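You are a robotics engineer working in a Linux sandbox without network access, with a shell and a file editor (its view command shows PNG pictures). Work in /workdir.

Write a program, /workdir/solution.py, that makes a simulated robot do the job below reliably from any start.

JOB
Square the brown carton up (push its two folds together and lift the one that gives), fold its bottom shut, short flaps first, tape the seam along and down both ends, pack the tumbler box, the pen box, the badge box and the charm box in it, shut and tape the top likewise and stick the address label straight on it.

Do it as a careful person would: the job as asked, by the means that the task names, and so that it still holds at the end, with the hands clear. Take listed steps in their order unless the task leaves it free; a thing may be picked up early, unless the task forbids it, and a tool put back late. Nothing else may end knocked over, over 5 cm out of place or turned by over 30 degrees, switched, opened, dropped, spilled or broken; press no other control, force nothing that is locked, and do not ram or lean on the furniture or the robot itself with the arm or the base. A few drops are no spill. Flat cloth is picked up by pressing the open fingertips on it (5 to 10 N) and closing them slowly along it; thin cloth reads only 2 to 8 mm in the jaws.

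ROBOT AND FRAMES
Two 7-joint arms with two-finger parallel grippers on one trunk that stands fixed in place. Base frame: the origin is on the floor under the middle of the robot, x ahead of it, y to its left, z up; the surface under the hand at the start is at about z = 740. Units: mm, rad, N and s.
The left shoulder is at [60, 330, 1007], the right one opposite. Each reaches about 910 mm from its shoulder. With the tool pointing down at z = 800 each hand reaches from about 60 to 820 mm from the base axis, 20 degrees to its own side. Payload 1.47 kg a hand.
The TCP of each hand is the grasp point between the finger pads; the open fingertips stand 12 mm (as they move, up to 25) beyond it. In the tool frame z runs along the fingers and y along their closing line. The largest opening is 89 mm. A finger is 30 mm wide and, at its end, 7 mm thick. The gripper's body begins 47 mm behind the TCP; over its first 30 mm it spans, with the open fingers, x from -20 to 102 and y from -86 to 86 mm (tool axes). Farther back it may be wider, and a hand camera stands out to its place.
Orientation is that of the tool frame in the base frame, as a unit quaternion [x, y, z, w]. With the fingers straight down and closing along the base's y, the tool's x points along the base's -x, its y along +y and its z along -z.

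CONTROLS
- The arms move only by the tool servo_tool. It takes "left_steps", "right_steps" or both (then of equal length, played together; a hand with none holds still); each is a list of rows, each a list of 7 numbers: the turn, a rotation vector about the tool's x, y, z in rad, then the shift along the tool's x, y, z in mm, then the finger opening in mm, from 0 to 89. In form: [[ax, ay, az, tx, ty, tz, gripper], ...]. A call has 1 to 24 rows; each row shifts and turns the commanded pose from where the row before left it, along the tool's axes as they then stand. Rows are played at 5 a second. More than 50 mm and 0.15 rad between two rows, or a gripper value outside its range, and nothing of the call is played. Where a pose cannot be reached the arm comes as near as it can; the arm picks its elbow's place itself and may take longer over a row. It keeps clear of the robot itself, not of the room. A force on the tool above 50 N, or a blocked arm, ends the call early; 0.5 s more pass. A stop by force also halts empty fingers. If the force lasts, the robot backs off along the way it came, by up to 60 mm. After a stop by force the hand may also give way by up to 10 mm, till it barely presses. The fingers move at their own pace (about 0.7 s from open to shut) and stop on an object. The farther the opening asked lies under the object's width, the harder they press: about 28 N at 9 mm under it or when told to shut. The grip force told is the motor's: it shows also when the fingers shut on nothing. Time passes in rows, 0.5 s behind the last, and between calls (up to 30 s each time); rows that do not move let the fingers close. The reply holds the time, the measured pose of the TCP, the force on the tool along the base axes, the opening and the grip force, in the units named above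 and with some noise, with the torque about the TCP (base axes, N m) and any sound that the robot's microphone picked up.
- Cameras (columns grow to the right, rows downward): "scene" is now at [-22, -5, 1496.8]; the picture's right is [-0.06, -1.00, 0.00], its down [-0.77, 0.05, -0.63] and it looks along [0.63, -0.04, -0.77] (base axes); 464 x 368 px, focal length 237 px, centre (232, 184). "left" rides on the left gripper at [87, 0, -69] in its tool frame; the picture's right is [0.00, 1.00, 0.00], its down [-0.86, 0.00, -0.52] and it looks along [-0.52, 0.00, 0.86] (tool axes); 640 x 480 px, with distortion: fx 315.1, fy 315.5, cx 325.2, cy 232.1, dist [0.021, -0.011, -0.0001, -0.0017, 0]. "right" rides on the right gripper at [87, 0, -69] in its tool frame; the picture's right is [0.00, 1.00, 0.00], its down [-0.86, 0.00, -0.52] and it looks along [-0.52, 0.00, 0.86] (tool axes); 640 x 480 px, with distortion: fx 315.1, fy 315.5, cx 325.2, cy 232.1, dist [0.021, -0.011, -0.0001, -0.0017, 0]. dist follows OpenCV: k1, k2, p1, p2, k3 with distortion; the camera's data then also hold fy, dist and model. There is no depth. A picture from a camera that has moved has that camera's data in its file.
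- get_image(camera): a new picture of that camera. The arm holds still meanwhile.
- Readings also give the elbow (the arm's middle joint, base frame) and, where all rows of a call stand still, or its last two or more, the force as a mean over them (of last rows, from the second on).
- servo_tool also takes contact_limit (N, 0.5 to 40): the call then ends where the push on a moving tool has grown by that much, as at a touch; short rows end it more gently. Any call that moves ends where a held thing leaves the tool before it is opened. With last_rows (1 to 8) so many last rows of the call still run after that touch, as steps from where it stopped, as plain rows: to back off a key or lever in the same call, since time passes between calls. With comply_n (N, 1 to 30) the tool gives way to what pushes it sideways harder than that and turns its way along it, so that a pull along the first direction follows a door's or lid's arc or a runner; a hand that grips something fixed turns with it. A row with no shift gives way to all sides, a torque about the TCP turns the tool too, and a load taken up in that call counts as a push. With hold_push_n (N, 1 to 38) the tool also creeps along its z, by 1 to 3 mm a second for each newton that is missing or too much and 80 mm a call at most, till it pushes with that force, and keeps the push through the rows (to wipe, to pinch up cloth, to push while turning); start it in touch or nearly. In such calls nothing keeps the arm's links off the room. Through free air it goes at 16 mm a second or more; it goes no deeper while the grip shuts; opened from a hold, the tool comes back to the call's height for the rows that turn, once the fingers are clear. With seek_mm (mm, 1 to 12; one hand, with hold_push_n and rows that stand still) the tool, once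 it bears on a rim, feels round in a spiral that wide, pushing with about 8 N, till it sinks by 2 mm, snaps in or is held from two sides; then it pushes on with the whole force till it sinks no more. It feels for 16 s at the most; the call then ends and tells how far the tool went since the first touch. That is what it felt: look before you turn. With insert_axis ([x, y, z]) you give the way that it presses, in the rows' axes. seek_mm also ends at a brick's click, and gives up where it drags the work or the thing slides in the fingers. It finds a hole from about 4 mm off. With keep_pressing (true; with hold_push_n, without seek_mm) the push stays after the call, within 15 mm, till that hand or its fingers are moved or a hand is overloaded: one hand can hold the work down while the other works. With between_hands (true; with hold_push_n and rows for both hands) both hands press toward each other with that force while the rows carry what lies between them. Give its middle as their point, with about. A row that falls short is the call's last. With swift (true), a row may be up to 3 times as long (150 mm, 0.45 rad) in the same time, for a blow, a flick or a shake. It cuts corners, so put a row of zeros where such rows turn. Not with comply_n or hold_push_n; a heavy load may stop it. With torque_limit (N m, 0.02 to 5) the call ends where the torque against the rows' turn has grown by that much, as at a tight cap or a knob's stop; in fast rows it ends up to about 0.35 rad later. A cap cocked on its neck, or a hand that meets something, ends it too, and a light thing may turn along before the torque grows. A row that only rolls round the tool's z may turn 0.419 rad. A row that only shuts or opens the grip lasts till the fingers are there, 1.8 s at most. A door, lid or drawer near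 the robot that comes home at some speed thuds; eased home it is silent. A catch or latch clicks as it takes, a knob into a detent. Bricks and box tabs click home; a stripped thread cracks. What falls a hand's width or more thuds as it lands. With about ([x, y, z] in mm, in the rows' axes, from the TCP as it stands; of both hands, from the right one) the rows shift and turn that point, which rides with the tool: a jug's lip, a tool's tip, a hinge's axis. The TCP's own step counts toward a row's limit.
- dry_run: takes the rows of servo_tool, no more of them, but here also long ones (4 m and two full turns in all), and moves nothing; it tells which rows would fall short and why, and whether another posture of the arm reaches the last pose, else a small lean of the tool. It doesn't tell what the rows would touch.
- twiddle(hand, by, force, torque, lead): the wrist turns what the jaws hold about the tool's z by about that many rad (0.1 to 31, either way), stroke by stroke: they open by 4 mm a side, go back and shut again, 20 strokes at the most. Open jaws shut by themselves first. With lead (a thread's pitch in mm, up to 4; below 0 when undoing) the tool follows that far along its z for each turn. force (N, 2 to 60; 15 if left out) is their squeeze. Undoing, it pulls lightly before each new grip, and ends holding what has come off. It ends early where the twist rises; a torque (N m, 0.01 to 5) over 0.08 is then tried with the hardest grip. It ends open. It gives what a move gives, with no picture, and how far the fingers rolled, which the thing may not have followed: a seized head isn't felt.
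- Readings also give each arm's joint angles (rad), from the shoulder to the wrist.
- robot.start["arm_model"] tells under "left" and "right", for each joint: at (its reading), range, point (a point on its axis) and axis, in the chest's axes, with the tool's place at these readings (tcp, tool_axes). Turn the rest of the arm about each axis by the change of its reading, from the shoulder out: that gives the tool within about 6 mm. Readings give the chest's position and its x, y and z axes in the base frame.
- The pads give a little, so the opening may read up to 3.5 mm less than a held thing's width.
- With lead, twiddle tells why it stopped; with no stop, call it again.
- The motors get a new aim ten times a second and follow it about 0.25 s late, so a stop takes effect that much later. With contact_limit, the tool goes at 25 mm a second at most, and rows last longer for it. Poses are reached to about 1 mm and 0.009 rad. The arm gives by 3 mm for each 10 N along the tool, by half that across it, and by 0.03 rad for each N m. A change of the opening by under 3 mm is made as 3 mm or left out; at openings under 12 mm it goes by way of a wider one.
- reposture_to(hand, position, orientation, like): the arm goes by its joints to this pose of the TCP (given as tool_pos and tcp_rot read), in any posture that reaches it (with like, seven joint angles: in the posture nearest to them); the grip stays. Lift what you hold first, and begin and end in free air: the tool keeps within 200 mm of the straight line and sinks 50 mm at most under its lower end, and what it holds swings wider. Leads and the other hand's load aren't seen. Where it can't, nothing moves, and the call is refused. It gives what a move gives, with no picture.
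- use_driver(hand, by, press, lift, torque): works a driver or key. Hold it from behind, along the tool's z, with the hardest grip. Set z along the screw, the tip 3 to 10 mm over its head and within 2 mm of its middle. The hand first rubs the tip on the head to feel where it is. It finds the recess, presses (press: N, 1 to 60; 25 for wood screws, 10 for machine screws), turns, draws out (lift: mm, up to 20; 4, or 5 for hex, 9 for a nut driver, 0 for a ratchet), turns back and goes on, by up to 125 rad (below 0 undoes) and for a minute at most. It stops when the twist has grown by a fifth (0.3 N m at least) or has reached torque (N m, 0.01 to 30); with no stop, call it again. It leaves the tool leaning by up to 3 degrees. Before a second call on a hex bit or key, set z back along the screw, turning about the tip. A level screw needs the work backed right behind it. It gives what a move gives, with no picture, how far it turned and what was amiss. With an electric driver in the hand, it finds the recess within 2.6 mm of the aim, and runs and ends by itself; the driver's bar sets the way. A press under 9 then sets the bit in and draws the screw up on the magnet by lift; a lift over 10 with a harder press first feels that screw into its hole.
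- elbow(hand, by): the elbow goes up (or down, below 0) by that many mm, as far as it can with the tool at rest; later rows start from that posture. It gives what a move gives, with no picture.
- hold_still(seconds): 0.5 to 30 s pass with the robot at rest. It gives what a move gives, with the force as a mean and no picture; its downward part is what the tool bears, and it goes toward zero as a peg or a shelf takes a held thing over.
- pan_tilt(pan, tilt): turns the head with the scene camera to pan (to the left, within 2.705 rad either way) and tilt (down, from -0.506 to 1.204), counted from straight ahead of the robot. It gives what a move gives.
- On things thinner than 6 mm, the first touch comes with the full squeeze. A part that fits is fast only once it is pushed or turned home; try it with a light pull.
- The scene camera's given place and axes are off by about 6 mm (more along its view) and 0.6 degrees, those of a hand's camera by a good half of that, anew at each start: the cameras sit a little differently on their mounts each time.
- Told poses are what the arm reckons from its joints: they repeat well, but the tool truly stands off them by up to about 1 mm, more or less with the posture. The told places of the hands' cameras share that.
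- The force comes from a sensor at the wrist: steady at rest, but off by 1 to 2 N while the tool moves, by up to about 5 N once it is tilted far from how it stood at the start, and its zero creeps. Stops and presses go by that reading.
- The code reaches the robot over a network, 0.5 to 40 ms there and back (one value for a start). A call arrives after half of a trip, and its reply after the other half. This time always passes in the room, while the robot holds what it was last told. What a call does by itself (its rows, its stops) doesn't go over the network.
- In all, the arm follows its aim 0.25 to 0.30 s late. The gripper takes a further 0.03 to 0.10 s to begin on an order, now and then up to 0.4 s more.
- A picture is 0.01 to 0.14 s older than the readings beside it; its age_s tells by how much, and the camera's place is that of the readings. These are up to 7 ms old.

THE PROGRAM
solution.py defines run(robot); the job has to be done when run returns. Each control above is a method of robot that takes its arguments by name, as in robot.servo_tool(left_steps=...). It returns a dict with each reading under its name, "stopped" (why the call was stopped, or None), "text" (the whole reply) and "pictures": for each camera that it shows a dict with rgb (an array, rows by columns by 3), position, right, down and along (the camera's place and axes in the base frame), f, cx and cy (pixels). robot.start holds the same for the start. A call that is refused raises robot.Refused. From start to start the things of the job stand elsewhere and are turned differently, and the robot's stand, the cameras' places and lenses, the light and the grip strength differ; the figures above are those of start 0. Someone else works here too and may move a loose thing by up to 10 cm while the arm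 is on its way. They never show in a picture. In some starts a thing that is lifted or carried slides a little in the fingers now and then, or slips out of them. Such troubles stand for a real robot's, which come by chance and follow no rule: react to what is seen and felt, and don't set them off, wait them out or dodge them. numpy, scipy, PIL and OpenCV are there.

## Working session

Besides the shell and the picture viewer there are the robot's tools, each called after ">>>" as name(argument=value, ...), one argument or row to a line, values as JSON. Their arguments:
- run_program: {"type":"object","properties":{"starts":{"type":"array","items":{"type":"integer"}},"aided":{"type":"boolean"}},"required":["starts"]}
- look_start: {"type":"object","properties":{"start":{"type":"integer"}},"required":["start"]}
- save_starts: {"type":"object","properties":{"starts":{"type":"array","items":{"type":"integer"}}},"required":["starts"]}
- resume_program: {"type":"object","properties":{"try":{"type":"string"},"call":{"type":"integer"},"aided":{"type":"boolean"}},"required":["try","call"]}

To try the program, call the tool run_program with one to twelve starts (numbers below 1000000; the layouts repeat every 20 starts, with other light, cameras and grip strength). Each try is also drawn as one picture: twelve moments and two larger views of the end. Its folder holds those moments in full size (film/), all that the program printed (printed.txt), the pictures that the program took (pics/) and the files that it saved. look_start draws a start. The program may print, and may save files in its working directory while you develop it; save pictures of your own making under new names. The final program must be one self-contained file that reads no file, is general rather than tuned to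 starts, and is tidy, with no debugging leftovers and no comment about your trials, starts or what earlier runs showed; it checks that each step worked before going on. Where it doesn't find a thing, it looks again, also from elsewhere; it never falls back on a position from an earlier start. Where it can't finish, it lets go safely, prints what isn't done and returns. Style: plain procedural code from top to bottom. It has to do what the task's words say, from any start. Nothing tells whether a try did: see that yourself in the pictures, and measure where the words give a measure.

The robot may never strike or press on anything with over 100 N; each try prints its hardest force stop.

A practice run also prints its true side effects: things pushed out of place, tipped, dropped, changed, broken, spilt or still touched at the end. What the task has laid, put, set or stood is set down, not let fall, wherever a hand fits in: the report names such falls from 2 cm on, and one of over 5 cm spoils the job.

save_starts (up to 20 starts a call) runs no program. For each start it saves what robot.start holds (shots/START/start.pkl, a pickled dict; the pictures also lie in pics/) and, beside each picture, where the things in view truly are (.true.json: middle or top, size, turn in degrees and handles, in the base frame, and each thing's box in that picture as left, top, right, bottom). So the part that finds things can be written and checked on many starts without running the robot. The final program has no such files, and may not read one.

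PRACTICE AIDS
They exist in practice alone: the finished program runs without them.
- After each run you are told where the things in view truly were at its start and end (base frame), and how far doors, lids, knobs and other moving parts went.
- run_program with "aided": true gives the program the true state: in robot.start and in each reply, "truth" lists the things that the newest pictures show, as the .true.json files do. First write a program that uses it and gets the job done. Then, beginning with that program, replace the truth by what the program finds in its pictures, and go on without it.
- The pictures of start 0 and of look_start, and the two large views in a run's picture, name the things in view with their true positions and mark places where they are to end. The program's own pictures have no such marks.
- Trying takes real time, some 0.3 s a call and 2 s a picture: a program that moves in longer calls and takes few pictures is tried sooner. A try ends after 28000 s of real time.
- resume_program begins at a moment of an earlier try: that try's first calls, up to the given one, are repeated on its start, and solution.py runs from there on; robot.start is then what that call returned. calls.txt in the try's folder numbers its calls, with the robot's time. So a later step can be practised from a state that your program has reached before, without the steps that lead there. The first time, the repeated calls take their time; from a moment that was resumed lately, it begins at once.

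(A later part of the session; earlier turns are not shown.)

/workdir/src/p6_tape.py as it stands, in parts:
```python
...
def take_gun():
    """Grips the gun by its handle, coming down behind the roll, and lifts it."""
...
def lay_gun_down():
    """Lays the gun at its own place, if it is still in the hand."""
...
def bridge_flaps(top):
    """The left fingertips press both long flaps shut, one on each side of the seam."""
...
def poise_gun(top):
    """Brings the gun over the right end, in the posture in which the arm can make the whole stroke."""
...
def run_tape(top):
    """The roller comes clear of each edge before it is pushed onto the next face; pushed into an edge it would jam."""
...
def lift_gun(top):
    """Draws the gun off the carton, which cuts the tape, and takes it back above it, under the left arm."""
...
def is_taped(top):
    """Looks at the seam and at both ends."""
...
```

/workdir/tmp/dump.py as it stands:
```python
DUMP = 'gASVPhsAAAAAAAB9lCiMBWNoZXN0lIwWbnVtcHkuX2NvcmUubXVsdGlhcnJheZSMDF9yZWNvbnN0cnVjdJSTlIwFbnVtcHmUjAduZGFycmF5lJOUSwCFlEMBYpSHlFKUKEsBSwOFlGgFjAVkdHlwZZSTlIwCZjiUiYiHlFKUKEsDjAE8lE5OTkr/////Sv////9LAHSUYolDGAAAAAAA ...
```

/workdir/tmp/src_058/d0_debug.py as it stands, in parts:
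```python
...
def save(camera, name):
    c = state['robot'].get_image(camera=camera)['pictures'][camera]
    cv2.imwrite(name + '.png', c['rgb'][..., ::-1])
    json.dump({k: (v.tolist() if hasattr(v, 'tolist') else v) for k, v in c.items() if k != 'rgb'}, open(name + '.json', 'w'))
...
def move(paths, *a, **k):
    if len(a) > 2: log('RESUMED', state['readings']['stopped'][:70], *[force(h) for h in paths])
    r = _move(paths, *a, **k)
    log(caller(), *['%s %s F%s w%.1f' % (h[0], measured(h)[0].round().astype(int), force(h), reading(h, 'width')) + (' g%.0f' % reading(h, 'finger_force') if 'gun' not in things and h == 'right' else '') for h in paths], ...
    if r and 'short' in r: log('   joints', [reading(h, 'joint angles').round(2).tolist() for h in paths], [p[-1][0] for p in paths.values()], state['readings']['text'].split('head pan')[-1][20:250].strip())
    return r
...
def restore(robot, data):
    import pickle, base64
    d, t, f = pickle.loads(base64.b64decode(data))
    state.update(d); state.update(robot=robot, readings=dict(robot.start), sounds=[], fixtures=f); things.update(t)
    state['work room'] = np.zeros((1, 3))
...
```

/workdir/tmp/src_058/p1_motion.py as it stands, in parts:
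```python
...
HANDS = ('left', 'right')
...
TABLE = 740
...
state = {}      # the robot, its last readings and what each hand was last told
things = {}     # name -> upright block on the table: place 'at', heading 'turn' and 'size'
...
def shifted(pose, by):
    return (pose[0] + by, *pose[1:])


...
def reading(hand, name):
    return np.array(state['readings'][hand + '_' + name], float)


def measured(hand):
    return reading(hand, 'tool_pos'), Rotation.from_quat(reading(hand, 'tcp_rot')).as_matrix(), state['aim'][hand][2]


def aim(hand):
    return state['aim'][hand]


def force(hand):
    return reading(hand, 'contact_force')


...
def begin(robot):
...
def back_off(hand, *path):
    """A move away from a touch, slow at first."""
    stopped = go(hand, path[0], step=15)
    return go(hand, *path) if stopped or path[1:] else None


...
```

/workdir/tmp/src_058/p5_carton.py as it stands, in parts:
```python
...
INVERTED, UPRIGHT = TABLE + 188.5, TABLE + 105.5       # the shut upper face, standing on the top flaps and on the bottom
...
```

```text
truly, at the end (base frame, mm): brown carton middle [531.0, -421.0, 742.0], turned -75.0 degrees; tumbler box middle [494.0, 191.0, 768.0], turned -116.0 degrees; pen box middle [476.0, -6.0, 752.0], turned -110.0 degrees; badge box middle [366.0, 119.0, 755.0], turned 61.0 degrees; charm box middle [777.0, 31.0, 752.0], turned -15.0 degrees; address label middle [643.0, 30.0, 830.0], turned -97.0 degrees; brown carton back bottom flap middle [442.0, -452.0, 915.0], turned to 0.2 degrees (shut 90.0, open 0.0); brown carton right bottom flap middle [477.0, -565.0, 828.0], turned to 0.0 degrees (shut 90.0, open 0.0); brown carton back wall middle [533.0, -428.0, 915.0], turned to 92.3 degrees (shut 90.0, open 0.0); brown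 carton right wall middle [564.0, -542.0, 829.0], turned to 87.7 degrees (shut 90.0, open 0.0); brown carton left bottom flap middle [414.0, -330.0, 829.0], turned to 0.0 degrees (shut 90.0, open 0.0); brown carton front bottom flap middle [441.0, -445.0, 742.0], turned to 0.0 degrees (shut 90.0, open 0.0); blue tape gun middle [533.0, -657.0, 769.0], turned -7.0 degrees; brown carton back top flap middle [624.0, -404.0, 915.0], turned to 0.2 degrees (shut 90.0, open 0.0); brown carton left wall middle [501.0, -307.0, 829.0], turned to 87.7 degrees (shut 90.0, open 0.0); brown carton left top flap middle [588.0, -284.0, 829.0], turned to 0.0 degrees (shut 90.0, open 0.0)
truly, parts that move: brown carton left bottom flap turns from 90 (shut) to 0 (open) degrees: 0 at the start, 0 to 0 on the way, 0 at the end; brown carton front bottom flap turns from 90 (shut) to 0 (open) degrees: 0 at the start, 0 to 0 on the way, 0 at the end; brown carton left wall turns from 90 (shut) to 0 (open) degrees: 2 at the start, 2 to 132.4 on the way, 87.7 at the end; brown carton back bottom flap turns from 90 (shut) to 0 (open) degrees: 0 at the start, 0 to 0.2 on the way, 0.2 at the end; brown carton back wall turns from 90 (shut) to 0 (open) degrees: 178 at the start, 47.6 to 178 on the way, 92.3 at the end; brown carton left top flap turns from 90 (shut) to 0 (open) degrees: 0 at the start, 0 to 0 on the way, 0 at the end; brown carton front top flap turns from 90 (shut) to 0 (open) degrees: 0 at the start, 0 to 0.1 on the way, 0.1 at the end; brown carton back top flap turns from 90 (shut) to 0 (open) degrees: 0 at the start, 0 to 0.2 on the way, 0.2 at the end
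Stopped: the carton did not stay square. Not done: squaring the carton up, standing it on its top flaps, folding the bottom, taping the bottom, turning the carton over, packing the boxes, folding the top, taping the top, sticking the label on.

start 130: the program ran to its end; ended at 1099 s after 557 calls; force stops 0; side effects: none; picture: runs/058_start130/film.png
truly, at the start (base frame, mm): brown carton middle [500.0, -134.0, 742.0], turned -100.0 degrees; tumbler box middle [620.0, 163.0, 768.0], turned -74.0 degrees; brown carton inside top [456.0, -126.0, 828.0], turned -100.0 degrees; pen box middle [493.0, 39.0, 752.0], turned 174.0 degrees; badge box middle [476.0, 167.0, 755.0], turned 29.0 degrees; charm box middle [406.0, 255.0, 752.0], turned 162.0 degrees; address label middle [740.0, 105.0, 830.0], turned -107.0 degrees; brown carton back bottom flap middle [378.0, -285.0, 752.0], turned to 0.0 degrees (shut 90.0, open 0.0); brown carton front bottom flap middle [407.0, -118.0, 742.0], turned to 0.0 degrees (shut 90.0, open 0.0); brown carton left bottom flap middle [417.0, -84.0, 749.0], turned to 0.0 degrees (shut 90.0, open 0.0); brown carton back wall middle [471.0, -301.0, 752.0], turned to 178.0 degrees (shut 90.0, open 0.0); brown carton left wall middle [505.0, -99.0, 749.0], turned to 2.0 degrees (shut 90.0, open 0.0); brown carton back top flap middle [563.0, -317.0, 752.0], turned to 0.0 degrees (shut 90.0, open 0.0); brown carton front top flap middle [592.0, -150.0, 742.0], turned to 0.0 degrees (shut 90.0, open 0.0); brown carton left top flap middle [594.0, -114.0, 749.0], turned to 0.0 degrees (shut 90.0, open 0.0); label block middle [740.0, 105.0, 785.0], turned -107.0 degrees
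truly, at the end (base frame, mm): brown carton middle [574.0, -194.0, 792.0], turned -61.0 degrees; address label middle [538.0, -214.0, 845.0], turned -151.0 degrees; blue tape gun middle [589.0, -531.0, 769.0], turned 20.0 degrees; brown carton back wall middle [422.0, -280.0, 792.0], turned to 90.2 degrees (shut 90.0, open 0.0); brown carton back top flap middle [460.0, -259.0, 843.0], turned to 90.1 degrees (shut 90.0, open 0.0)
truly, parts that move: brown carton back bottom flap turns from 90 (shut) to 0 (open) degrees: 0 at the start, 0 to 90.3 on the way, 90 at the end; brown carton front bottom flap turns from 90 (shut) to 0 (open) degrees: 0 at the start, 0 to 90.3 on the way, 90 at the end; brown carton left bottom flap turns from 90 (shut) to 0 (open) degrees: 0 at the start, 0 to 102.5 on the way, 89.7 at the end; brown carton back wall turns from 90 (shut) to 0 (open) degrees: 178 at the start, 48.9 to 178 on the way, 90.2 at the end; brown carton left wall turns from 90 (shut) to 0 (open) degrees: 2 at the start, 2 to 131.1 on the way, 89.8 at the end; brown carton back top flap turns from 90 (shut) to 0 (open) degrees: 0 at the start, 0 to 90.3 on the way, 90.1 at the end; brown carton front top flap turns from 90 (shut) to 0 (open) degrees: 0 at the start, -0.5 to 90.3 on the way, 90.2 at the end; brown carton left top flap turns from 90 (shut) to 0 (open) degrees: 0 at the start, 0 to 105.4 on the way, 89.9 at the end
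The carton is packed, taped and labelled.

start 131: the program ran to its end; ended at 712 s after 294 calls; force stops 0; side effects: none; picture: runs/058_start131/film.png
truly, at the start (base frame, mm): brown carton middle [390.0, -160.0, 742.0], turned -90.0 degrees; tumbler box middle [427.0, 280.0, 768.0], turned -162.0 degrees; brown carton inside top [345.0, -160.0, 828.0], turned -90.0 degrees; pen box middle [464.0, 106.0, 752.0], turned -88.0 degrees; badge box middle [567.0, 193.0, 755.0], turned -131.0 degrees; charm box middle [281.0, 111.0, 752.0], turned 7.0 degrees; address label middle [600.0, 75.0, 830.0], turned -90.0 degrees; label block middle [600.0, 75.0, 785.0], turned -90.0 degrees; brown carton left wall middle [390.0, -125.0, 749.0], turned to 2.0 degrees (shut 90.0, open 0.0); brown carton left bottom flap middle [300.0, -125.0, 749.0], turned to 0.0 degrees (shut 90.0, open 0.0); brown carton front bottom flap middle [296.0, -160.0, 742.0], turned to 0.0 degrees (shut 90.0, open 0.0); brown carton left top flap middle [480.0, -125.0, 749.0], turned to 0.0 degrees (shut 90.0, open 0.0); brown carton front top flap middle [484.0, -160.0, 742.0], turned to 0.0 degrees (shut 90.0, open 0.0); brown carton back wall middle [390.0, -330.0, 752.0], turned to 178.0 degrees (shut 90.0, open 0.0); brown carton back bottom flap middle [296.0, -330.0, 752.0], turned to 0.0 degrees (shut 90.0, open 0.0); brown carton back top flap middle [484.0, -330.0, 752.0], turned to 0.0 degrees (shut 90.0, open 0.0)
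truly, at the end (base frame, mm): brown carton middle [467.0, -282.0, 876.0], turned -44.0 degrees; tumbler box middle [427.0, 280.0, 768.0], turned -162.0 degrees; brown carton inside top [527.0, -219.0, 921.0], turned -44.0 degrees; pen box middle [464.0, 106.0, 752.0], turned -88.0 degrees; badge box middle [567.0, 193.0, 755.0], turned -131.0 degrees; charm box middle [281.0, 111.0, 752.0], turned 7.0 degrees; address label middle [600.0, 75.0, 830.0], turned -90.0 degrees; blue tape gun middle [430.0, -589.0, 769.0], turned 10.0 degrees; brown carton front bottom flap middle [497.0, -251.0, 927.0], turned to 90.2 degrees (shut 90.0, open 0.0); brown carton front top flap middle [466.0, -283.0, 783.0], turned to -1.3 degrees (shut 90.0, open 0.0); brown carton left bottom flap middle [470.0, -165.0, 923.0], turned to 90.0 degrees (shut 90.0, open 0.0)
truly, parts that move: brown carton left wall turns from 90 (shut) to 0 (open) degrees: 2 at the start, 2 to 130.9 on the way, 89.7 at the end; brown carton left bottom flap turns from 90 (shut) to 0 (open) degrees: 0 at the start, 0 to 105 on the way, 90 at the end; brown carton front bottom flap turns from 90 (shut) to 0 (open) degrees: 0 at the start, 0 to 90.3 on the way, 90.2 at the end; brown carton left top flap turns from 90 (shut) to 0 (open) degrees: 0 at the start, 0 to 0 on the way, -0 at the end; brown carton front top flap turns from 90 (shut) to 0 (open) degrees: 0 at the start, -1.4 to 1 on the way, -1.3 at the end; brown carton back wall turns from 90 (shut) to 0 (open) degrees: 178 at the start, 49.1 to 178 on the way, 90.3 at the end; brown carton back bottom flap turns from 90 (shut) to 0 (open) degrees: 0 at the start, 0 to 90.3 on the way, 90.2 at the end; brown carton back top flap turns from 90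 (shut) to 0 (open) degrees: 0 at the start, -2.3 to 2.4 on the way, 1.6 at the end
A stroke of tape was broken off: the gun or the carton has shifted.
A step is tried again: a move was stopped: the right arm fell short.
A step is tried again: a move was stopped: the right arm fell short.
Stopped: a move was stopped: the right arm fell short. Not done: turning the carton over, packing the boxes, folding the top, taping the top, sticking the label on.
```

```bash
cd /workdir; awk '/== run_tape/{n++} n==1' runs/058_start124/log.txt | head -75 | cut -c1-150
```

```text
283 == run_tape 928.5
283 == touch_right_end 928.5
285 touch_right_end<run_tape r [ 665 -518 1065] F[-1.   1.2 -3.3] w22.0 g22  
290 touch_right_end<run_tape r [ 665 -519  967] F[-1.2  0.7 -3.3] w22.0 g22  
292 touch_right_end<run_tape r [ 654 -501  967] F[-1.1  0.5 -3.3] w22.0 g22 : rip STOP stopped in row 10 (right hand): the force on the tool changed b
292 == bear_down left 23
293 bear_down<touch_right_end l [ 460 -158  952] F[-1.4  2.5  9.1] w77.6  
294 bear_down<touch_right_end l [ 461 -158  949] F[-1.7  1.9 13.8] w78.5  
295 bear_down<touch_right_end l [ 461 -159  948] F[-2.8  4.  21.7] w79.9  
295    -> bear_down -3.8
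295    -> touch_right_end -5.9
295 == allow_for_slide -5.865636398508688
295    -> allow_for_slide -3.0
295 == roll -8.0
296 roll<run_tape r [ 652 -500  969] F[ 3.2 -7.1 -3. ] w22.0 g21  
297 roll<run_tape r [ 652 -498  982] F[ 2.2 -6.3 -4.3] w22.3 g22  
297 roll<run_tape r [ 651 -499  982] F[ 3.3 -7.8 -3.8] w22.3 g22  
299 roll<run_tape r [ 651 -497  995] F[ 2.3 -6.3 -4.4] w23.2 g22 : rip 
299 roll<run_tape r [ 650 -498  996] F[ 4.1 -7.7 -3.3] w23.2 g22  
300 roll<run_tape r [ 650 -496 1007] F[ 2.8 -7.1 -4.1] w23.6 g22  
300    -> roll -3.0
303 round_corner<run_tape r [ 643 -483 1040] F[ 2.2 -6.  -3.9] w23.6 g22 : rip 
304 round_corner<run_tape r [ 643 -483 1046] F[ 2.2 -5.7 -3.2] w23.6 g22  
305 round_corner<run_tape r [ 641 -477 1051] F[-1.1  0.8 -3.9] w22.0 g22  
309 run_tape<tape_seam r [ 600 -404 1115] F[-1.3  0.5 -3.4] w22.0 g22  
309 == roll -2
310 roll<run_tape r [ 600 -405 1109] F[-0.7 -0.1  3.9] w22.0 g22 : rip 
311 roll<run_tape r [ 600 -404 1108] F[-0.6 -0.4  5.8] w22.0 g22  
312 roll<run_tape r [ 584 -375 1114] F[-0.6 -0.2  6.4] w22.0 g22 : rip, rip 
314 roll<run_tape r [ 567 -345 1119] F[-0.9 -0.4  6.1] w22.0 g22 : rip 
316 roll<run_tape r [ 549 -313 1124] F[-0.5  0.1  7. ] w22.0 g22 : rip 
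318 roll<run_tape r [ 532 -283 1127] F[-0.6 -0.2  6.1] w22.0 g22 : rip 
320 roll<run_tape r [ 515 -252 1129] F[-0.5 -0.1  6.7] w22.0 g22 : rip 
320    -> roll -0.5
320 == allow_for_slide -0.5442258659389828
320    -> allow_for_slide -0.5
320 == hold_beside_seam 928.5
321 RESUMED stopped in row 3 (left hand): the held thing left the tool; the comman [ 0.4 -0.6  1.9]
322 back_off<hold_beside_seam l [ 460 -158  975] F[ 0.2 -1.   2.3] w75.6  
322 back_off<hold_beside_seam l [ 460 -158  975] F[ 0.2 -1.   2.3] w75.6  
324 hold_beside_seam<run_tape l [ 527 -110  980] F[ 0.5 -0.3  1.6] w0.0  
324 == bear_down left 22
326 bear_down<hold_beside_seam l [ 527 -110  955] F[ 0.6 -0.3  1.6] w0.0  
326 bear_down<hold_beside_seam l [ 528 -110  955] F[-1.7  2.8 11.9] w0.0  
327 bear_down<hold_beside_seam l [ 528 -110  954] F[-2.   3.5 20.6] w0.0  
327    -> bear_down -0.8
328 hold_beside_seam<run_tape l [ 526 -108  954] F[ 2.6 -4.7 21.6] w0.0  
328 == roll -0.5442258659389828
330 roll<run_tape r [ 491 -212 1132] F[-0.3  0.1  7.4] w22.0 g22 : rip 
332 roll<run_tape r [ 468 -170 1130] F[-0.5  0.4  7.3] w22.0 g22 : rip 
335 roll<run_tape r [ 446 -129 1125] F[-1.1  0.2  6. ] w22.0 g22 : rip 
337 roll<run_tape r [ 423  -89 1116] F[-0.9  0.1  5.3] w22.0 g22 : rip 
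339 roll<run_tape r [ 402  -50 1104] F[-1.1  0.1  6.1] w22.3 g22 : rip 
339    -> roll -0.7
339 == allow_for_slide -0.7032086866238496
339    -> allow_for_slide -0.7
344 round_corner<run_tape r [ 369    9 1058] F[-1.2  1.  -3.4] w22.0 g22  
348 run_tape<tape_seam r [345  52 992] F[-1.4  1.1 -3.6] w22.0 g21  
348 == roll -2
350 roll<run_tape r [353  39 992] F[-1.5  1.5 -3.5] w22.0 g22  
350 roll<run_tape r [354  36 994] F[-3.   4.2 -2.9] w22.0 g22  
351 roll<run_tape r [354  34 993] F[-3.9  5.7 -2.9] w22.0 g22 : rip 
352 roll<run_tape r [356  32 993] F[-4.   5.2 -3.4] w22.0 g22  
353 roll<run_tape r [357  30 993] F[-4.4  5.7 -3.9] w22.0 g22  
354 roll<run_tape r [357  29 980] F[-4.6  5.9 -2.8] w22.0 g22 : rip 
355 roll<run_tape r [358  27 980] F[-5.2  5.9 -2.9] w22.0 g22  
355 roll<run_tape r [359  25 980] F[-4.7  5.5 -3.1] w22.0 g22  
356 roll<run_tape r [360  23 979] F[-5.3  5.4 -3.2] w22.0 g22  
356 RAISED roll RuntimeError('the gun or the carton has shifted') 
356 RAISED run_tape RuntimeError('the gun or the carton has shifted') 
356 == lift_gun 928.5
357 back_off<lift_gun r [356  32 978] F[-1.6  0.9 -3.8] w22.0 g21  
359 back_off<lift_gun r [ 376   -3 1108] F[-1.4  1.  -3.5] w22.0 g22  
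363 lift_gun<tape_seam r [ 583 -376 1192] F[-1.2  0.8 -3.6] w22.0 g22 : snap 
363 == lay_gun_down
```

```bash
cd /workdir; diff <(sed -n '/^def holding_pose/,/^def lift_gun/p' tmp/src_046/p6_tape.py) <(sed -n '/^def holding_pose/,/^def lift_gun/p' src/p6_tape.py)
```

```text
10a11
>     take_posture('left', path[0], BRIDGING_POSTURE)
23a25
>     go('left', shifted(aim('left'), 6 * heading(things['carton']['turn']) - 2 * Z), step=3)       # against the roller's last push
42c44,46
<             extra = np.clip(extra + 0.7 * missing * give, -10, 20)
---
>             extra += 0.7 * missing * give
>             if abs(extra) > 20 or reading('right', 'width') > 28:
>                 raise RuntimeError('the gun or the carton has shifted')
47a52,67
> def allow_for_slide(extra):
>     """A roller that meets the carton early shows that the gun has slid forward in the jaws."""
>     early = max(0, -3 - extra)
>     state['slide'] += early
>     if state['slide'] > 28:
>         raise RuntimeError('the gun has slid too far in the jaws')
>     return extra + early
> 
> 
> def check_tape_runs():
>     """The tape does not take under a roller that stands askew."""
>     if not state['rips']:
>         raise RuntimeError('no tape comes off the roll')
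>     state['rips'] = 0
> 
> 
67a88,99
> def touch_right_end(top):
>     """Comes down beside the right end and feels for it with the roller. Gives how much farther it is than it seemed."""
>     along, height, angle, _ = taping_stages(top)[0]
>     hover, above, beside = approach_path(top)
>     insist(go('right', hover, above, step=25))
>     state['roller at'], state['rips'] = (along - 30, height, angle), 0
>     insist(go('right', beside, contact_limit=7))
>     go('right', taping_pose(along + 12, height, angle), step=3, contact_limit=4)
>     bear_down('left', aim('left'), 23)      # a stop eases both hands
>     return 3 + (measured('right')[0] - taping_pose(along, height, angle)[0]) @ heading(things['carton']['turn'])
> 
> 
71,73c103,104
<     insist(go('right', *approach_path(top), step=25))
<     roll(stages[:4], -8)
<     for height in range(2, 30, 5):
---
>     roll(stages[:4], allow_for_slide(touch_right_end(top)) - 5)
>     for height in range(2, 40, 5):
76a108
>     check_tape_runs()
78c110,111
<     extra = roll(stages[4:10], -2)
---
>     extra = allow_for_slide(roll(stages[4:10], -2))
>     check_tape_runs()
80c113,114
<     roll(stages[10:-4], extra)
---
>     allow_for_slide(roll(stages[10:-4], extra))
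>     check_tape_runs()
```

```bash
cd /workdir; awk '/== run_tape/{n++} n==1' runs/058_start125/log.txt | awk '/== hold_beside/{m=1} m' | head -64 | cut -c1-190
```

```text
385 == hold_beside_seam 928.5
387 RESUMED stopped in row 3 (left hand): the held thing left the tool; the comman [ 2.5 -1.8  2.5]
387 back_off<hold_beside_seam l [ 448 -112  974] F[ 2.7 -1.7  2.6] w75.6  
387 back_off<hold_beside_seam l [ 448 -112  974] F[ 2.7 -1.7  2.6] w75.6  
390 hold_beside_seam<run_tape l [514 -66 980] F[ 0.8 -1.1  1.5] w0.0  
390 == bear_down left 22
391 bear_down<hold_beside_seam l [514 -67 956] F[ 0.9 -0.5  3.7] w0.0  
392 bear_down<hold_beside_seam l [514 -67 956] F[-1.5  2.3 14.3] w0.0  
393 bear_down<hold_beside_seam l [515 -66 956] F[-3.5  4.9 20.8] w0.0  
393    -> bear_down 0.9
394 hold_beside_seam<run_tape l [514 -65 956] F[ 3.8 -4.9 21.4] w0.0  
394 == roll -0.20778464111858586
396 roll<run_tape r [ 478 -169 1131] F[ 0.7 -1.5  9.4] w22.0 g28 : rip 
398 roll<run_tape r [ 456 -128 1129] F[ 0.5 -1.   7.1] w22.0 g28 : rip 
400 roll<run_tape r [ 432  -87 1124] F[ 0.6 -1.   7. ] w22.0 g28 : rip 
402 roll<run_tape r [ 410  -48 1115] F[ 0.3 -1.2  6.2] w22.0 g28 : rip 
404 roll<run_tape r [ 388   -9 1104] F[ 0.3 -0.3  5.8] w22.0 g28 : rip 
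404    -> roll -1.8
404 == allow_for_slide -1.8337017675046272
404    -> allow_for_slide -1.8
409 round_corner<run_tape r [ 354   50 1060] F[-1.7  1.5 -0.6] w22.0 g28  
414 run_tape<tape_seam r [332  91 993] F[-0.5 -0.2 -4. ] w22.0 g28  
414 == roll -2
415 roll<run_tape r [335  83 994] F[-4.2  5.2 -3.1] w22.0 g28 : rip 
416 roll<run_tape r [335  82 994] F[-5.   6.3 -3.2] w22.0 g28  
416 roll<run_tape r [335  82 995] F[-5.7  7.5 -2.8] w22.0 g28  
418 roll<run_tape r [335  82 980] F[-5.5  7.8 -3.1] w22.0 g28 : rip 
419 roll<run_tape r [337  78 965] F[-3.   3.5 -4.2] w22.0 g28 : rip 
420 roll<run_tape r [339  77 965] F[-4.2  3.9 -3.7] w22.0 g28  
420 roll<run_tape r [340  75 966] F[-4.7  4.6 -3.8] w22.0 g28  
421 roll<run_tape r [340  73 965] F[-4.6  4.8 -3.7] w22.0 g28  
422 roll<run_tape r [341  72 965] F[-4.7  4.5 -3.6] w22.0 g28  
423 roll<run_tape r [342  70 952] F[-4.8  4.9 -3.2] w22.0 g28 : rip 
424 roll<run_tape r [342  69 952] F[-6.   5.7 -3. ] w22.0 g28  
424 roll<run_tape r [342  69 952] F[-6.5  5.9 -3. ] w22.0 g28  
424    -> roll 14.9
424 == lift_gun 928.5
425 back_off<lift_gun r [337  78 951] F[-0.6 -0.7 -3.9] w22.0 g28  
427 back_off<lift_gun r [ 357   42 1108] F[-0.5 -0.1 -4.2] w22.0 g28  
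430 lift_gun<tape_seam r [ 572 -334 1189] F[-0.3 -0.2 -3.8] w22.0 g28 : snap 
430 == lay_gun_down
434 SWING right [ 1.4 -1.1 -0.9  2.2 -1.4  1.   0.1] [-0.7 -0.4  0.   2.5  0.9  0.6  1.8] True
436 travel<lay_gun_down r [ 452 -485 1001] F[-0.6  0.1 -4. ] w22.0 g28  
438 lay_gun_down<tape_seam r [ 453 -484  834] F[-0.3  0.1 -3.7] w22.0 g28  
438 == lower right
440 lower<lay_gun_down r [ 453 -483  786] F[-0.4 -0.6 -3.8] w22.0 g28  
443 lower<lay_gun_down r [ 454 -482  772] F[-0.9 -0.1 -2.1] w22.0 g28  STOP stopped in row 12 (right hand): the force on the tool changed by as much as was asked; the commanded pose now 
443    -> lower 0.0
444 set_jaws<release r [ 454 -482  772] F[-0.5 -0.1  0.2] w55.6 g0  
445 back_off<lay_gun_down r [ 443 -490  786] F[-0.1 -0.1  0.2] w55.6  
447 back_off<lay_gun_down r [ 444 -490  950] F[-0.8  0.  -0.3] w55.6  
449 back_off<tape_seam l [ 516  -63 1056] F[ 1.  -0.8  1.4] w0.0  
449 == keep_gun_at_home
452 travel<park l [ 328  461 1020] F[ 1.5 -0.9  1.5] w0.0  
456 travel<look r [ 432 -430 1031] F[-0.9  0.1  0.1] w88.8  
456 SPOT v23 gun [ 486.4 -442.5] 34.7 form 0 clear true [482.0, -442.0, 769.0] 34.0
456 == is_taped 928.5
462 travel<look r [ 442 -201 1139] F[-0.6  0.1  0.2] w88.8  
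462 SPOT v24 carton [ 522.6 -187.9] 133.7 form 0 clear true [ 521.  -185.5  876. ] 134.0 kbf=90 kw=90 fbf=90 ftf=1 lbf=90 ltf=-0 lw=90 rbf=90 rw=90
462 == tape_share
462    -> tape_share 1.0
465 travel<look r [ 611 -428  966] F[-0.2 -0.1  1.1] w88.8  
465 == tape_share
465    -> tape_share 1.0
```

```bash
cd /workdir; for d in runs/046_* runs/050_* runs/054_* runs/058_*; do echo -n "$(basename $d): "; awk '/== run_tape/{t=$4; printf " [%s", t; r=1} r&&/-> roll/{printf " %s", $4} r&&/RAISED roll/{printf " X"} r&&/SPOT.* carton/{ if (match($0,/true \[[^]]*\] [-0-9.]+/)) {s=substr($0,RSTART+5,RLENGTH-5); gsub(/ +/," ",s); printf " %s]", s} else printf " %s %s %s %s]",$5,$6,$7,$8; r=0}' $d/log.txt; echo; done | cut -c1-210
```

```text
046_start100:  [928.5 -4.0 -3.9 -9.0 5.9 [ 508.5 -242. 876. ] 119.0] [928.5 -1.6 -1.5 -3.5 5.9 [ 514. -245. 876.] 120.0] [845.5 0.0 0.2 -2.6 5.0 [ 504. -236. 792.] 118.0]
046_start101:  [928.5 -3.7 -1.9 -4.1 11.3 [ 505. -215. 876.] 122.0] [845.5 0.4 -2.2 -3.4 7.0 [ 498.5 -215. 792. ] 120.0]
046_start102:  [928.5 -1.5 0.2 -1.4 6.4 [ 479.5 -206.5 876. ] 121.0]
046_start103:  [928.5 -2.2 -0.8 -1.1 8.1 [ 510. -237. 876.] 122.0] [845.5 -0.2 0.7 -0.1 4.1 [ 502. -236.5 792. ] 119.0]
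046_start104:  [928.5 -3.0 0.5 -1.9 5.9 [ 506.5 -233.5 876. ] 118.0] [845.5 -1.9 -2.3 -3.9 -1.9 [ 497. -237.5 792. ] 119.0]
046_start105:  [928.5 -0.1 -1.1 -3.2 4.6 [ 493.5 -186.5 876. ] 120.0] [845.5 1.2 -1.0 -2.1 2.8 [ 460.5 -199. 792. ] 118.0]
046_start106:  [928.5 -1.1 -0.6 -3.3 10.0 [ 529. -233.5 876. ] 118.0] [845.5 -0.7 1.1 -2.7 10.2
046_start107:  [928.5 -2.6 -1.7 -3.5 10.3 [ 516.5 -236. 876. ] 123.0] [845.5 -2.4 0.5 -2.6 2.7 [ 498.5 -237.5 792. ] 120.0]
046_start108:  [928.5 0.7 -1.1 -2.2 2.4 [ 519.5 -217. 876. ] 120.0] [845.5 -0.6 0.8 -1.4 1.5 [ 508.5 -216.5 792. ] 119.0]
046_start109: 
046_start111:  [928.5 0.3 0.1 -2.8 5.6 [ 477.5 -235. 876. ] 120.0] [845.5 0.4 1.6 -1.0 4.2 [ 472. -234.5 792. ] 119.0]
046_start112:  [928.5 -1.4 -3.6 -3.3 8.3 [ 506. -236.5 876. ] 121.0] [845.5 2.7 -3.4 -2.2 4.2 [ 497. -237.5 792. ] 121.0]
050_start102:  [928.5 -1.8 -2.6 -4.3 3.7 [ 492. -236.5 876. ] 120.0] [845.5 -3.0 -6.0 -5.8 -0.5 [ 482. -236.5 792. ] 120.0]
050_start103:  [928.5 -3.9 -0.0 -2.8 6.1 [ 506.5 -239. 876. ] 121.0] [845.5 -1.1 0.9 -1.4 5.6 [ 502.5 -236. 792. ] 119.0]
050_start105:  [928.5 -2.7 -0.6 -2.7 8.6 [ 547.5 -182.5 876. ] 146.0]
050_start106:  [928.5 -5.9 -6.5 -10.0 4.9 [ 542. -237. 876.] 124.0] [928.5 [ 544. -241. 876.] 124.0] [928.5 [ 546. -245. 876.] 124.0]
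050_start109:  [928.5 -3.4 -0.1 -1.2 20.0 [ 426.5 -172. 876. ] 78.0] [928.5 0.5 -0.8 X [ 428.5 -173. 876. ] 78.0] [928.5 2.5 -0.4 X [ 428. -174. 876.] 77.0]
050_start113:  [928.5 1.5 -1.2 -2.0 4.5 [ 509. -235.5 876. ] 120.0]
050_start114:  [928.5 -2.6 0.9 -1.2 9.5 [ 534. -246.5 876. ] 119.0] [845.5 0.6 1.6 -1.1 6.4 [ 520. -235.5 792. ] 120.0]
050_start115:  [928.5 -4.3 -0.3 -3.2 7.7 [ 514. -240. 876.] 120.0] [845.5 -2.3 1.1 -2.6 5.1 [ 469. -255. 792.] 120.0]
050_start116:  [928.5 -1.6 0.3 -3.1 7.0 [ 507.5 -235.5 876. ] 120.0] [845.5 2.1 0.6 -1.1 5.0 [ 498. -237. 792.] 118.0]
050_start117:  [928.5 -2.2 -0.6 -2.7 6.3 [ 506. -236.5 876. ] 121.0] [845.5 -2.3 1.4 -1.7 7.5 [ 505.5 -236.5 792. ] 121.0]
050_start118:  [928.5 -8.1 -10.0 20.0 20.0 [ 570. -113. 876.] 136.0] [928.5 [ 573. -115.5 876. ] 136.0] [928.5 [ 576. -118.5 876. ] 136.0]
050_start119: 
054_start100:  [928.5 X [ 497.5 -217. 876. ] 118.0] [928.5 7.5 3.3 2.4 X [429.5 -92. 876. ] 118.0] [928.5 X [ 491.5 -207.5 876. ] 127.0] [928.5 X [ 491.5 -206. 876. ] 127.0]
054_start103:  [928.5 12.9 X [ 496.5 -218. 876. ] 120.0] [928.5 X [ 490. -198.5 876. ] 124.0] [928.5 X [ 490.5 -207.5 876. ] 122.0] [928.5 X [ 491.5 -208.5 876. ] 122.0] [928.5 X [ 490.5 -206. 876. ] 122.0] [92
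054_start105:  [928.5 11.5 4.5 [431. -87.5 876. ] 120.0] [928.5 X [ 475. -156.5 876. ] 118.0] [928.5 X [ 478.5 -158.5 876. ] 120.0] [928.5 X [ 472. -156.5 876. ] 124.0] [928.5 X [ 471.5 -161.5 876. ] 123.0] [92
054_start106:  [928.5 8.9 6.0 X [ 459. -100.5 876. ] 118.0] [928.5 X [ 514. -204.5 876. ] 123.0] [928.5 [ 522. -236. 876.] 118.0] [928.5 X [ 514.5 -212.5 876. ] 124.0] [928.5 X [ 514. -207. 876.] 122.0] [928.5 
054_start109:  [928.5 X [ 480.5 -219. 876. ] 119.0] [928.5 X [ 494. -234.5 876. ] 119.0] [928.5 X [ 484. -217.5 876. ] 119.0] [928.5 X [ 481. -213. 876.] 118.0] [928.5 X [ 481.5 -216. 876. ] 118.0] [928.5 X [ 4
054_start110:  [928.5 1.2 0.9 -2.2 4.6 [ 509.5 -230. 876. ] 122.0] [845.5 2.9 -0.4 -0.9 -1.1 [ 495. -231.5 792. ] 118.0]
054_start113:  [928.5 18.8 X [ 492.5 -214.5 876. ] 119.0] [928.5 X [ 496. -209.5 876. ] 124.0] [928.5 X [ 491.5 -205. 876. ] 123.0] [928.5 X [ 507.5 -216.5 876. ] 128.0] [928.5 X [ 490.5 -204. 876. ] 122.0] [92
054_start114:  [928.5 X [ 520. -214. 876.] 117.0] [928.5 6.7 5.7 X [436.5 -95. 876. ] 123.0]
054_start115:  [928.5 3.7 X [ 442.5 -147.5 876. ] 128.0] [928.5 X [ 492.5 -210.5 876. ] 120.0]
054_start116:  [928.5 17.7 X [ 496.5 -213. 876. ] 120.0] [928.5 15.3 X [ 495.5 -218. 876. ] 120.0] [928.5 9.0 5.9 X [ 419.5 -102. 876. ] 120.0] [928.5 X [ 495. -208.5 876. ] 125.0] [928.5 X [ 491.5 -206. 876. ]
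054_start118:  [928.5 X [ 516.5 -172. 876. ] 120.0] [928.5 7.0 X [ 514.5 -171. 876. ] 125.0] [928.5 X [ 511. -165.5 876. ] 124.0] [928.5 X [ 523. -160.5 876. ] 122.0] [928.5 X [ 513. -164.5 876. ] 124.0] [928.5
054_start119:  [928.5 19.6 X [ 515.5 -163.5 876. ] 123.0] [928.5 19.4 X [ 524.5 -171.5 876. ] 120.0] [928.5 X [ 523. -175. 876.] 119.0] [928.5 19.8 X [ 523. -172. 876.] 121.0] [928.5 16.5 X [ 524. -176.5 876. ]
058_start120:  [928.5 -6.0 -5.8 -9.7 10.6 [ 510. -235.5 876. ] 121.0] [845.5 -0.5 -2.1 -7.2 2.9 [ 502. -231. 792.] 119.0]
058_start121:  [928.5 -1.9 -2.8 -2.5 X [ 543. -210. 876.] 135.0]
058_start122:  [928.5 -0.7 -1.7 -3.4 5.3 [ 479. -201. 876.] 122.0] [845.5 2.3 [ 468. -201. 792.] 120.0] [845.5 0.7 -0.0 -3.0 1.9 [ 472. -200.5 792. ] 121.0]
058_start123:  [928.5 -2.2 [ 510. -246. 876.] 119.0] [928.5 -0.1 -0.4 -2.6 X [ 541.5 -236.5 876. ] 137.0]
058_start124:  [928.5 -3.0 -0.5 -0.7 X [ 536. -235. 876.] 132.0]
058_start125:  [928.5 0.9 -0.2 -1.8 14.9 [ 521. -185.5 876. ] 134.0]
058_start126:  [928.5 -1.8 -3.5 -2.2 18.2 [ 567. -186.5 876. ] 134.0]
058_start127:  [928.5 -0.4 -1.2 -4.5 X [ 540. -230. 876.] 134.0]
058_start128:  [928.5 X [ 516. -208.5 876. ] 118.0] [928.5 -2.4 0.8 [ 517.5 -213. 876. ] 118.0]
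058_start129: 
058_start130:  [928.5 -2.4 -0.6 -2.8 3.1 [ 507. -226. 876.] 119.0] [845.5 1.0 0.5 -2.0 0.2 [ 501. -233.5 792. ] 118.0]
058_start131:  [928.5 -2.8 -1.5 -1.4 X [ 525.5 -230.5 876. ] 138.0]
```

```bash
cd /workdir; cat src/rs.sh; ls runs/058_start124/*.pkl runs/058_start131/*.pkl; cat dev/b5.py | head -20; sed -n 1,3p runs/058_start124/calls.txt; tail -12 runs/058_start129/log.txt | cut -c1-200;  grep -A9 "RAISED turn_carton" runs/058_start124/log.txt | head -5 | cut -c1-200; grep -B6 "RAISED turn_carton" runs/058_start124/log.txt | head -12 | cut -c1-260
```

```text
#!/bin/bash
# usage: rs.sh try pklprefix body.py   -> builds a solution.py that goes on from that dump; prints the call number
cd /workdir/src; pk=$(ls ../runs/$1/at$2_*.pkl | head -1)
echo "DUMP = '$(base64 -w0 $pk)'" > ../tmp/dump.py
./mk.sh p[1-8]_*.py d0_debug.py ../tmp/dump.py $3
t=$((10#$2)); grep hold_still ../runs/$1/calls.txt | awk -v t=$t '($2-t)^2<0.6'
runs/058_start124/at0026_survey.pkl
runs/058_start124/at0028_choose_work_place.pkl
runs/058_start124/at0082_square_up.pkl
runs/058_start124/at0151_stand_carton.pkl
runs/058_start124/at0237_fold_flaps.pkl
runs/058_start124/at0404_tape_seam.pkl
runs/058_start131/at0029_survey.pkl
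runs/058_start131/at0031_choose_work_place.pkl
runs/058_start131/at0093_square_up.pkl
runs/058_start131/at0156_stand_carton.pkl
runs/058_start131/at0246_fold_flaps.pkl
runs/058_start131/at0414_tape_seam.pkl

def run(robot):
    begin(robot); restore(robot, DUMP); state['aim'] = {h: (None, None, 0) for h in HANDS}; state['aim'] = {h: measured(h) for h in HANDS}
    top = INVERTED; things['carton']['size'][2] = top - TABLE
    state['load']['right'] = np.zeros((1, 3))
    end = LENGTH / 2 + ROLLER
    log('AT', aim('right')[0], taping_pose(end, top - 48, 12)[0], reading('right', 'joint angles').round(2).tolist(), reading('right', 'elbow'), reading('left', 'elbow'))
    cands = {}
    for out in (0, 6, 12, 18):
        for ang in (12, 20, 30):
            cands['out%d up ang%d' % (out, ang)] = [taping_pose(end + out, top - 48, 12), taping_pose(end + out, top + 45, ang)]
        cands['retrace %d' % out] = [taping_pose(end + out, top - 48, 12), taping_pose(end + out, top - 6, 12), taping_pose(end + out, top + 3, 22), taping_pose(end + out - 4, top + 22, 32), taping_pose(100, top + 50, 50)]
    for name, path in cands.items():
        poses = [aim('right')]
        for g in path: poses += between(poses[-1], g, rows_needed(poses[-1], g, 12, 5))
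        t = robot.dry_run(right_steps=rows_of(poses)[:24])['text']
        log(name, len(poses) - 1, t[:420].replace('\n', ' | '))
    save('scene', 'sc')
    for stage in ((end + 2, top - 48, 12), (end + 2, top - 34, 12), (end + 2, top - 20, 12), (end + 2, top - 6, 12), (end + 2, top + 3, 22), (end - 2, top + 22, 32), (100, top + 50, 50)):
        go('right', taping_pose(*stage), step=6, twist=3); log('   ', reading('right', 'joint angles').round(2).tolist(), reading('right', 'elbow'))
1 3.8 s servo_tool
2 7.6 s servo_tool
3 7.6 s get_image
81 square_up<run r [ 556 -532  939] F[-4.  -0.6 22.3] w0.0  
82 back_off<square_up r [ 568 -577  986] F[ 0.2 -0.1  0.3] w0.0  
87 travel<park l [ 331  460 1020] F[0.1 0.4 0.4] w0.0  
89 travel<look r [ 475 -409 1128] F[ 0.4 -0.1 -0.2] w88.3  
89 SPOT v10 carton [ 562.2 -419.1] 15.1 form 1 clear true [ 532.5 -424.5  829. ] 105.0 kbf=0 ktf=0 kw=92 lbf=0 ltf=0 lw=88 rbf=0 rtf=0 rw=88
89 RAISED square_up RuntimeError('the carton did not stay square') 
89 == let_go
91 back_off<let_go l [ 331  460 1020] F[-0.3  0.4  0.2] w0.0  
91 travel<park l [ 331  460 1020] F[-0.2  0.4  0.1] w0.0  
92 back_off<let_go r [ 475 -408 1128] F[ 0.  -0.2  0.6] w88.3  
96 change_posture<change_posture r [ 330 -579 1020] F[0.1 0.2 0.3] w88.3  
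96 POSTURE right [ 1.9  0.8 -2.4  2.2  0.7  1.2 -0.5] [ 1.4  0.7 -2.5  2.5  0.8  1.3 -2.5] 
489 RAISED turn_carton RuntimeError('a move was stopped: the right arm fell short') 
491 back_off<persist l [ 416 -104  986] F[ 0.1 -1.   2.1] w45.2  
492 back_off<persist r [ 577 -344 1026] F[ 0.1 -0.3  0. ] w45.2  STOP the right arm fell short
492    joints [[2.66, -1.22, -1.98, 0.37, -0.19, 2.38, 1.16]] [array([ 577.9, -344.2, 1120. ])] 1]
492 back_off<persist r [ 575 -343 1030] F[ 0.  -0.3 -0.3] w45.2  STOP the right arm fell short
469 change_posture<change_posture r [ 580 -344 1013] F[-0.1  0.1  0.1] w45.2  STOP the right arm fell short
469    joints [[2.65, -1.23, -1.95, 0.39, -0.23, 2.36, 1.15]] [array([ 652.3, -363. ,  886.1])] 1]
469 POSTURE right [ 2.6 -1.2 -2.   0.4 -0.2  2.4  1.2] [ 2.7 -1.2 -2.   0.4 -0.2  2.4  1.2] the right arm fell short
489 change_posture<change_posture r [ 578 -344 1020] F[ 0.  -0.3  0. ] w45.2  STOP the right arm fell short
489    joints [[2.64, -1.22, -1.97, 0.41, -0.2, 2.36, 1.16]] [array([ 652.3, -363. ,  886.1])] 1]
489 POSTURE right [ 2.7 -1.2 -2.   0.4 -0.2  2.4  1.2] [ 2.6 -1.2 -2.   0.4 -0.2  2.4  1.2] the right arm fell short
489 RAISED turn_carton RuntimeError('a move was stopped: the right arm fell short') 
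--
566 change_posture<change_posture r [ 584 -347 1005] F[-0.1 -0.4  0.4] w45.2  STOP the right arm fell short
566    joints [[2.61, -1.16, -2.18, 0.52, -0.04, 2.28, 1.09]] [array([ 650.9, -364.6,  886.1])] 1]
566 POSTURE right [ 2.6 -1.2 -2.   0.4 -0.2  2.4  1.2] [ 2.6 -1.2 -2.2  0.5 -0.   2.3  1.1] the right arm fell short
586 change_posture<change_posture r [ 582 -347 1012] F[0.3 0.  0. ] w45.2  STOP the right arm fell short
```

```bash
cd /workdir; python3 - <<'E'
p='src/d0_debug.py'; s=open(p).read()
s=s.replace("""for h in paths], state['readings'].get('text'""","""for h in paths], *(['| l %s F%s T%s' % (measured('left')[0], force('left'), (reading('left', 'torque') * 10))] if 'roller at' in state and 'left' not in paths else []), state['readings'].get('text'""")
open(p,'w').write(s)
E
cat > dev/b9.py <<'E'

def run(robot):
    begin(robot); restore(robot, DUMP); state['aim'] = {h: (None, None, 0) for h in HANDS}; state['aim'] = {h: measured(h) for h in HANDS}
    top = INVERTED
    bridge_flaps(top); things['carton']['size'][2] = top - TABLE
    take_gun(); poise_gun(top)
    try: run_tape(top)
    except RuntimeError as e: print(e)
    save('scene', 'end')
    lift_gun(top); lay_gun_down(); back_off('left', shifted(aim('left'), 100 * Z)); print(is_taped(top))
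E
cd src; ./rs.sh 058_start124 0237 ../dev/b9.py
```

```text
undefined Spy line 1982
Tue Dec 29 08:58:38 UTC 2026
104 236.9 s hold_still
```

View /workdir/runs/058_start129/v10.png

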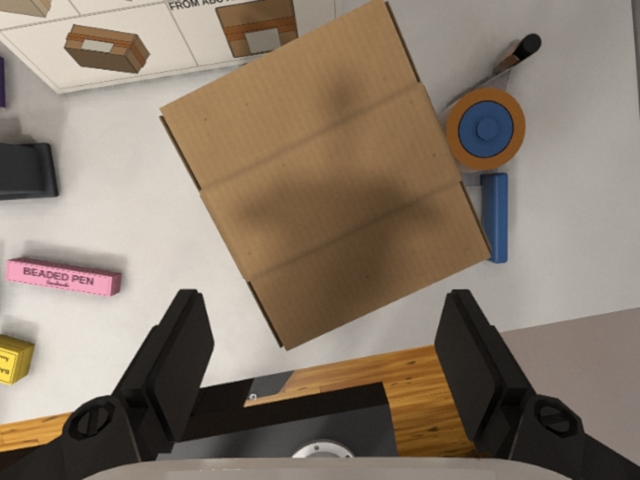

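>>> resume_program(
  try="058_start124",
  call=104,
  aided=true,
)

```text
start 124: the program ran to its end; ended at 400 s after 97 calls; force stops 0; side effects: none; picture: runs/059_start124/film.png
truly, at the start (base frame, mm): brown carton middle [556.0, -238.0, 742.0], turned -100.0 degrees; tumbler box middle [509.0, 186.0, 768.0], turned 118.0 degrees; brown carton inside top [512.0, -230.0, 828.0], turned -100.0 degrees; pen box middle [490.0, -43.0, 752.0], turned -174.0 degrees; badge box middle [646.0, 131.0, 755.0], turned -60.0 degrees; charm box middle [632.0, 43.0, 752.0], turned -25.0 degrees; address label middle [750.0, 25.0, 830.0], turned -90.0 degrees; brown carton left bottom flap middle [474.0, -188.0, 749.0], turned to 0.0 degrees (shut 90.0, open 0.0); brown carton front bottom flap middle [463.0, -221.0, 742.0], turned to 0.0 degrees (shut 90.0, open 0.0); brown carton back bottom flap middle [433.0, -389.0, 752.0], turned to 0.0 degrees (shut 90.0, open 0.0); brown carton left wall middle [562.0, -204.0, 749.0], turned to 2.0 degrees (shut 90.0, open 0.0); brown carton back wall middle [525.0, -405.0, 752.0], turned to 178.0 degrees (shut 90.0, open 0.0); brown carton left top flap middle [651.0, -220.0, 749.0], turned to 0.0 degrees (shut 90.0, open 0.0); brown carton front top flap middle [648.0, -255.0, 742.0], turned to 0.0 degrees (shut 90.0, open 0.0); brown carton back top flap middle [618.0, -422.0, 752.0], turned to 0.0 degrees (shut 90.0, open 0.0)
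truly, at the end (base frame, mm): brown carton middle [472.0, -292.0, 876.0], turned -48.0 degrees; tumbler box middle [509.0, 186.0, 768.0], turned 118.0 degrees; brown carton inside top [537.0, -234.0, 921.0], turned -48.0 degrees; pen box middle [490.0, -43.0, 752.0], turned -174.0 degrees; badge box middle [646.0, 131.0, 755.0], turned -60.0 degrees; charm box middle [632.0, 43.0, 752.0], turned -25.0 degrees; address label middle [750.0, 25.0, 830.0], turned -90.0 degrees; brown carton right wall middle [619.0, -324.0, 876.0], turned to 89.8 degrees (shut 90.0, open 0.0); brown carton left wall middle [455.0, -144.0, 876.0], turned to 89.8 degrees (shut 90.0, open 0.0); brown carton right bottom flap middle [590.0, -292.0, 923.0], turned to 90.0 degrees (shut 90.0, open 0.0); brown carton left bottom flap middle [484.0, -176.0, 923.0], turned to 90.0 degrees (shut 90.0, open 0.0); brown carton right top flap middle [619.0, -324.0, 787.0], turned to 0.1 degrees (shut 90.0, open 0.0); brown carton left top flap middle [455.0, -144.0, 787.0], turned to -0.0 degrees (shut 90.0, open 0.0); brown carton front bottom flap middle [504.0, -263.0, 927.0], turned to 90.2 degrees (shut 90.0, open 0.0); brown carton back bottom flap middle [569.0, -205.0, 927.0], turned to 90.2 degrees (shut 90.0, open 0.0); brown carton back wall middle [601.0, -176.0, 876.0], turned to 90.2 degrees (shut 90.0, open 0.0)
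truly, parts that move: brown carton left bottom flap turns from 90 (shut) to 0 (open) degrees: 0 at the start, 0 to 105 on the way, 90 at the end; brown carton front bottom flap turns from 90 (shut) to 0 (open) degrees: 0 at the start, 0 to 90.3 on the way, 90.2 at the end; brown carton back bottom flap turns from 90 (shut) to 0 (open) degrees: 0 at the start, 0 to 90.3 on the way, 90.2 at the end; brown carton left wall turns from 90 (shut) to 0 (open) degrees: 2 at the start, 2 to 131.1 on the way, 89.8 at the end; brown carton back wall turns from 90 (shut) to 0 (open) degrees: 178 at the start, 48.9 to 178 on the way, 90.2 at the end; brown carton left top flap turns from 90 (shut) to 0 (open) degrees: 0 at the start, 0 to 0 on the way, -0 at the end; brown carton front top flap turns from 90 (shut) to 0 (open) degrees: 0 at the start, -0.2 to 1.1 on the way, 0.6 at the end; brown carton back top flap turns from 90 (shut) to 0 (open) degrees: 0 at the start, -0.9 to 1.8 on the way, -0.9 at the end
the gun or the carton has shifted
True
```

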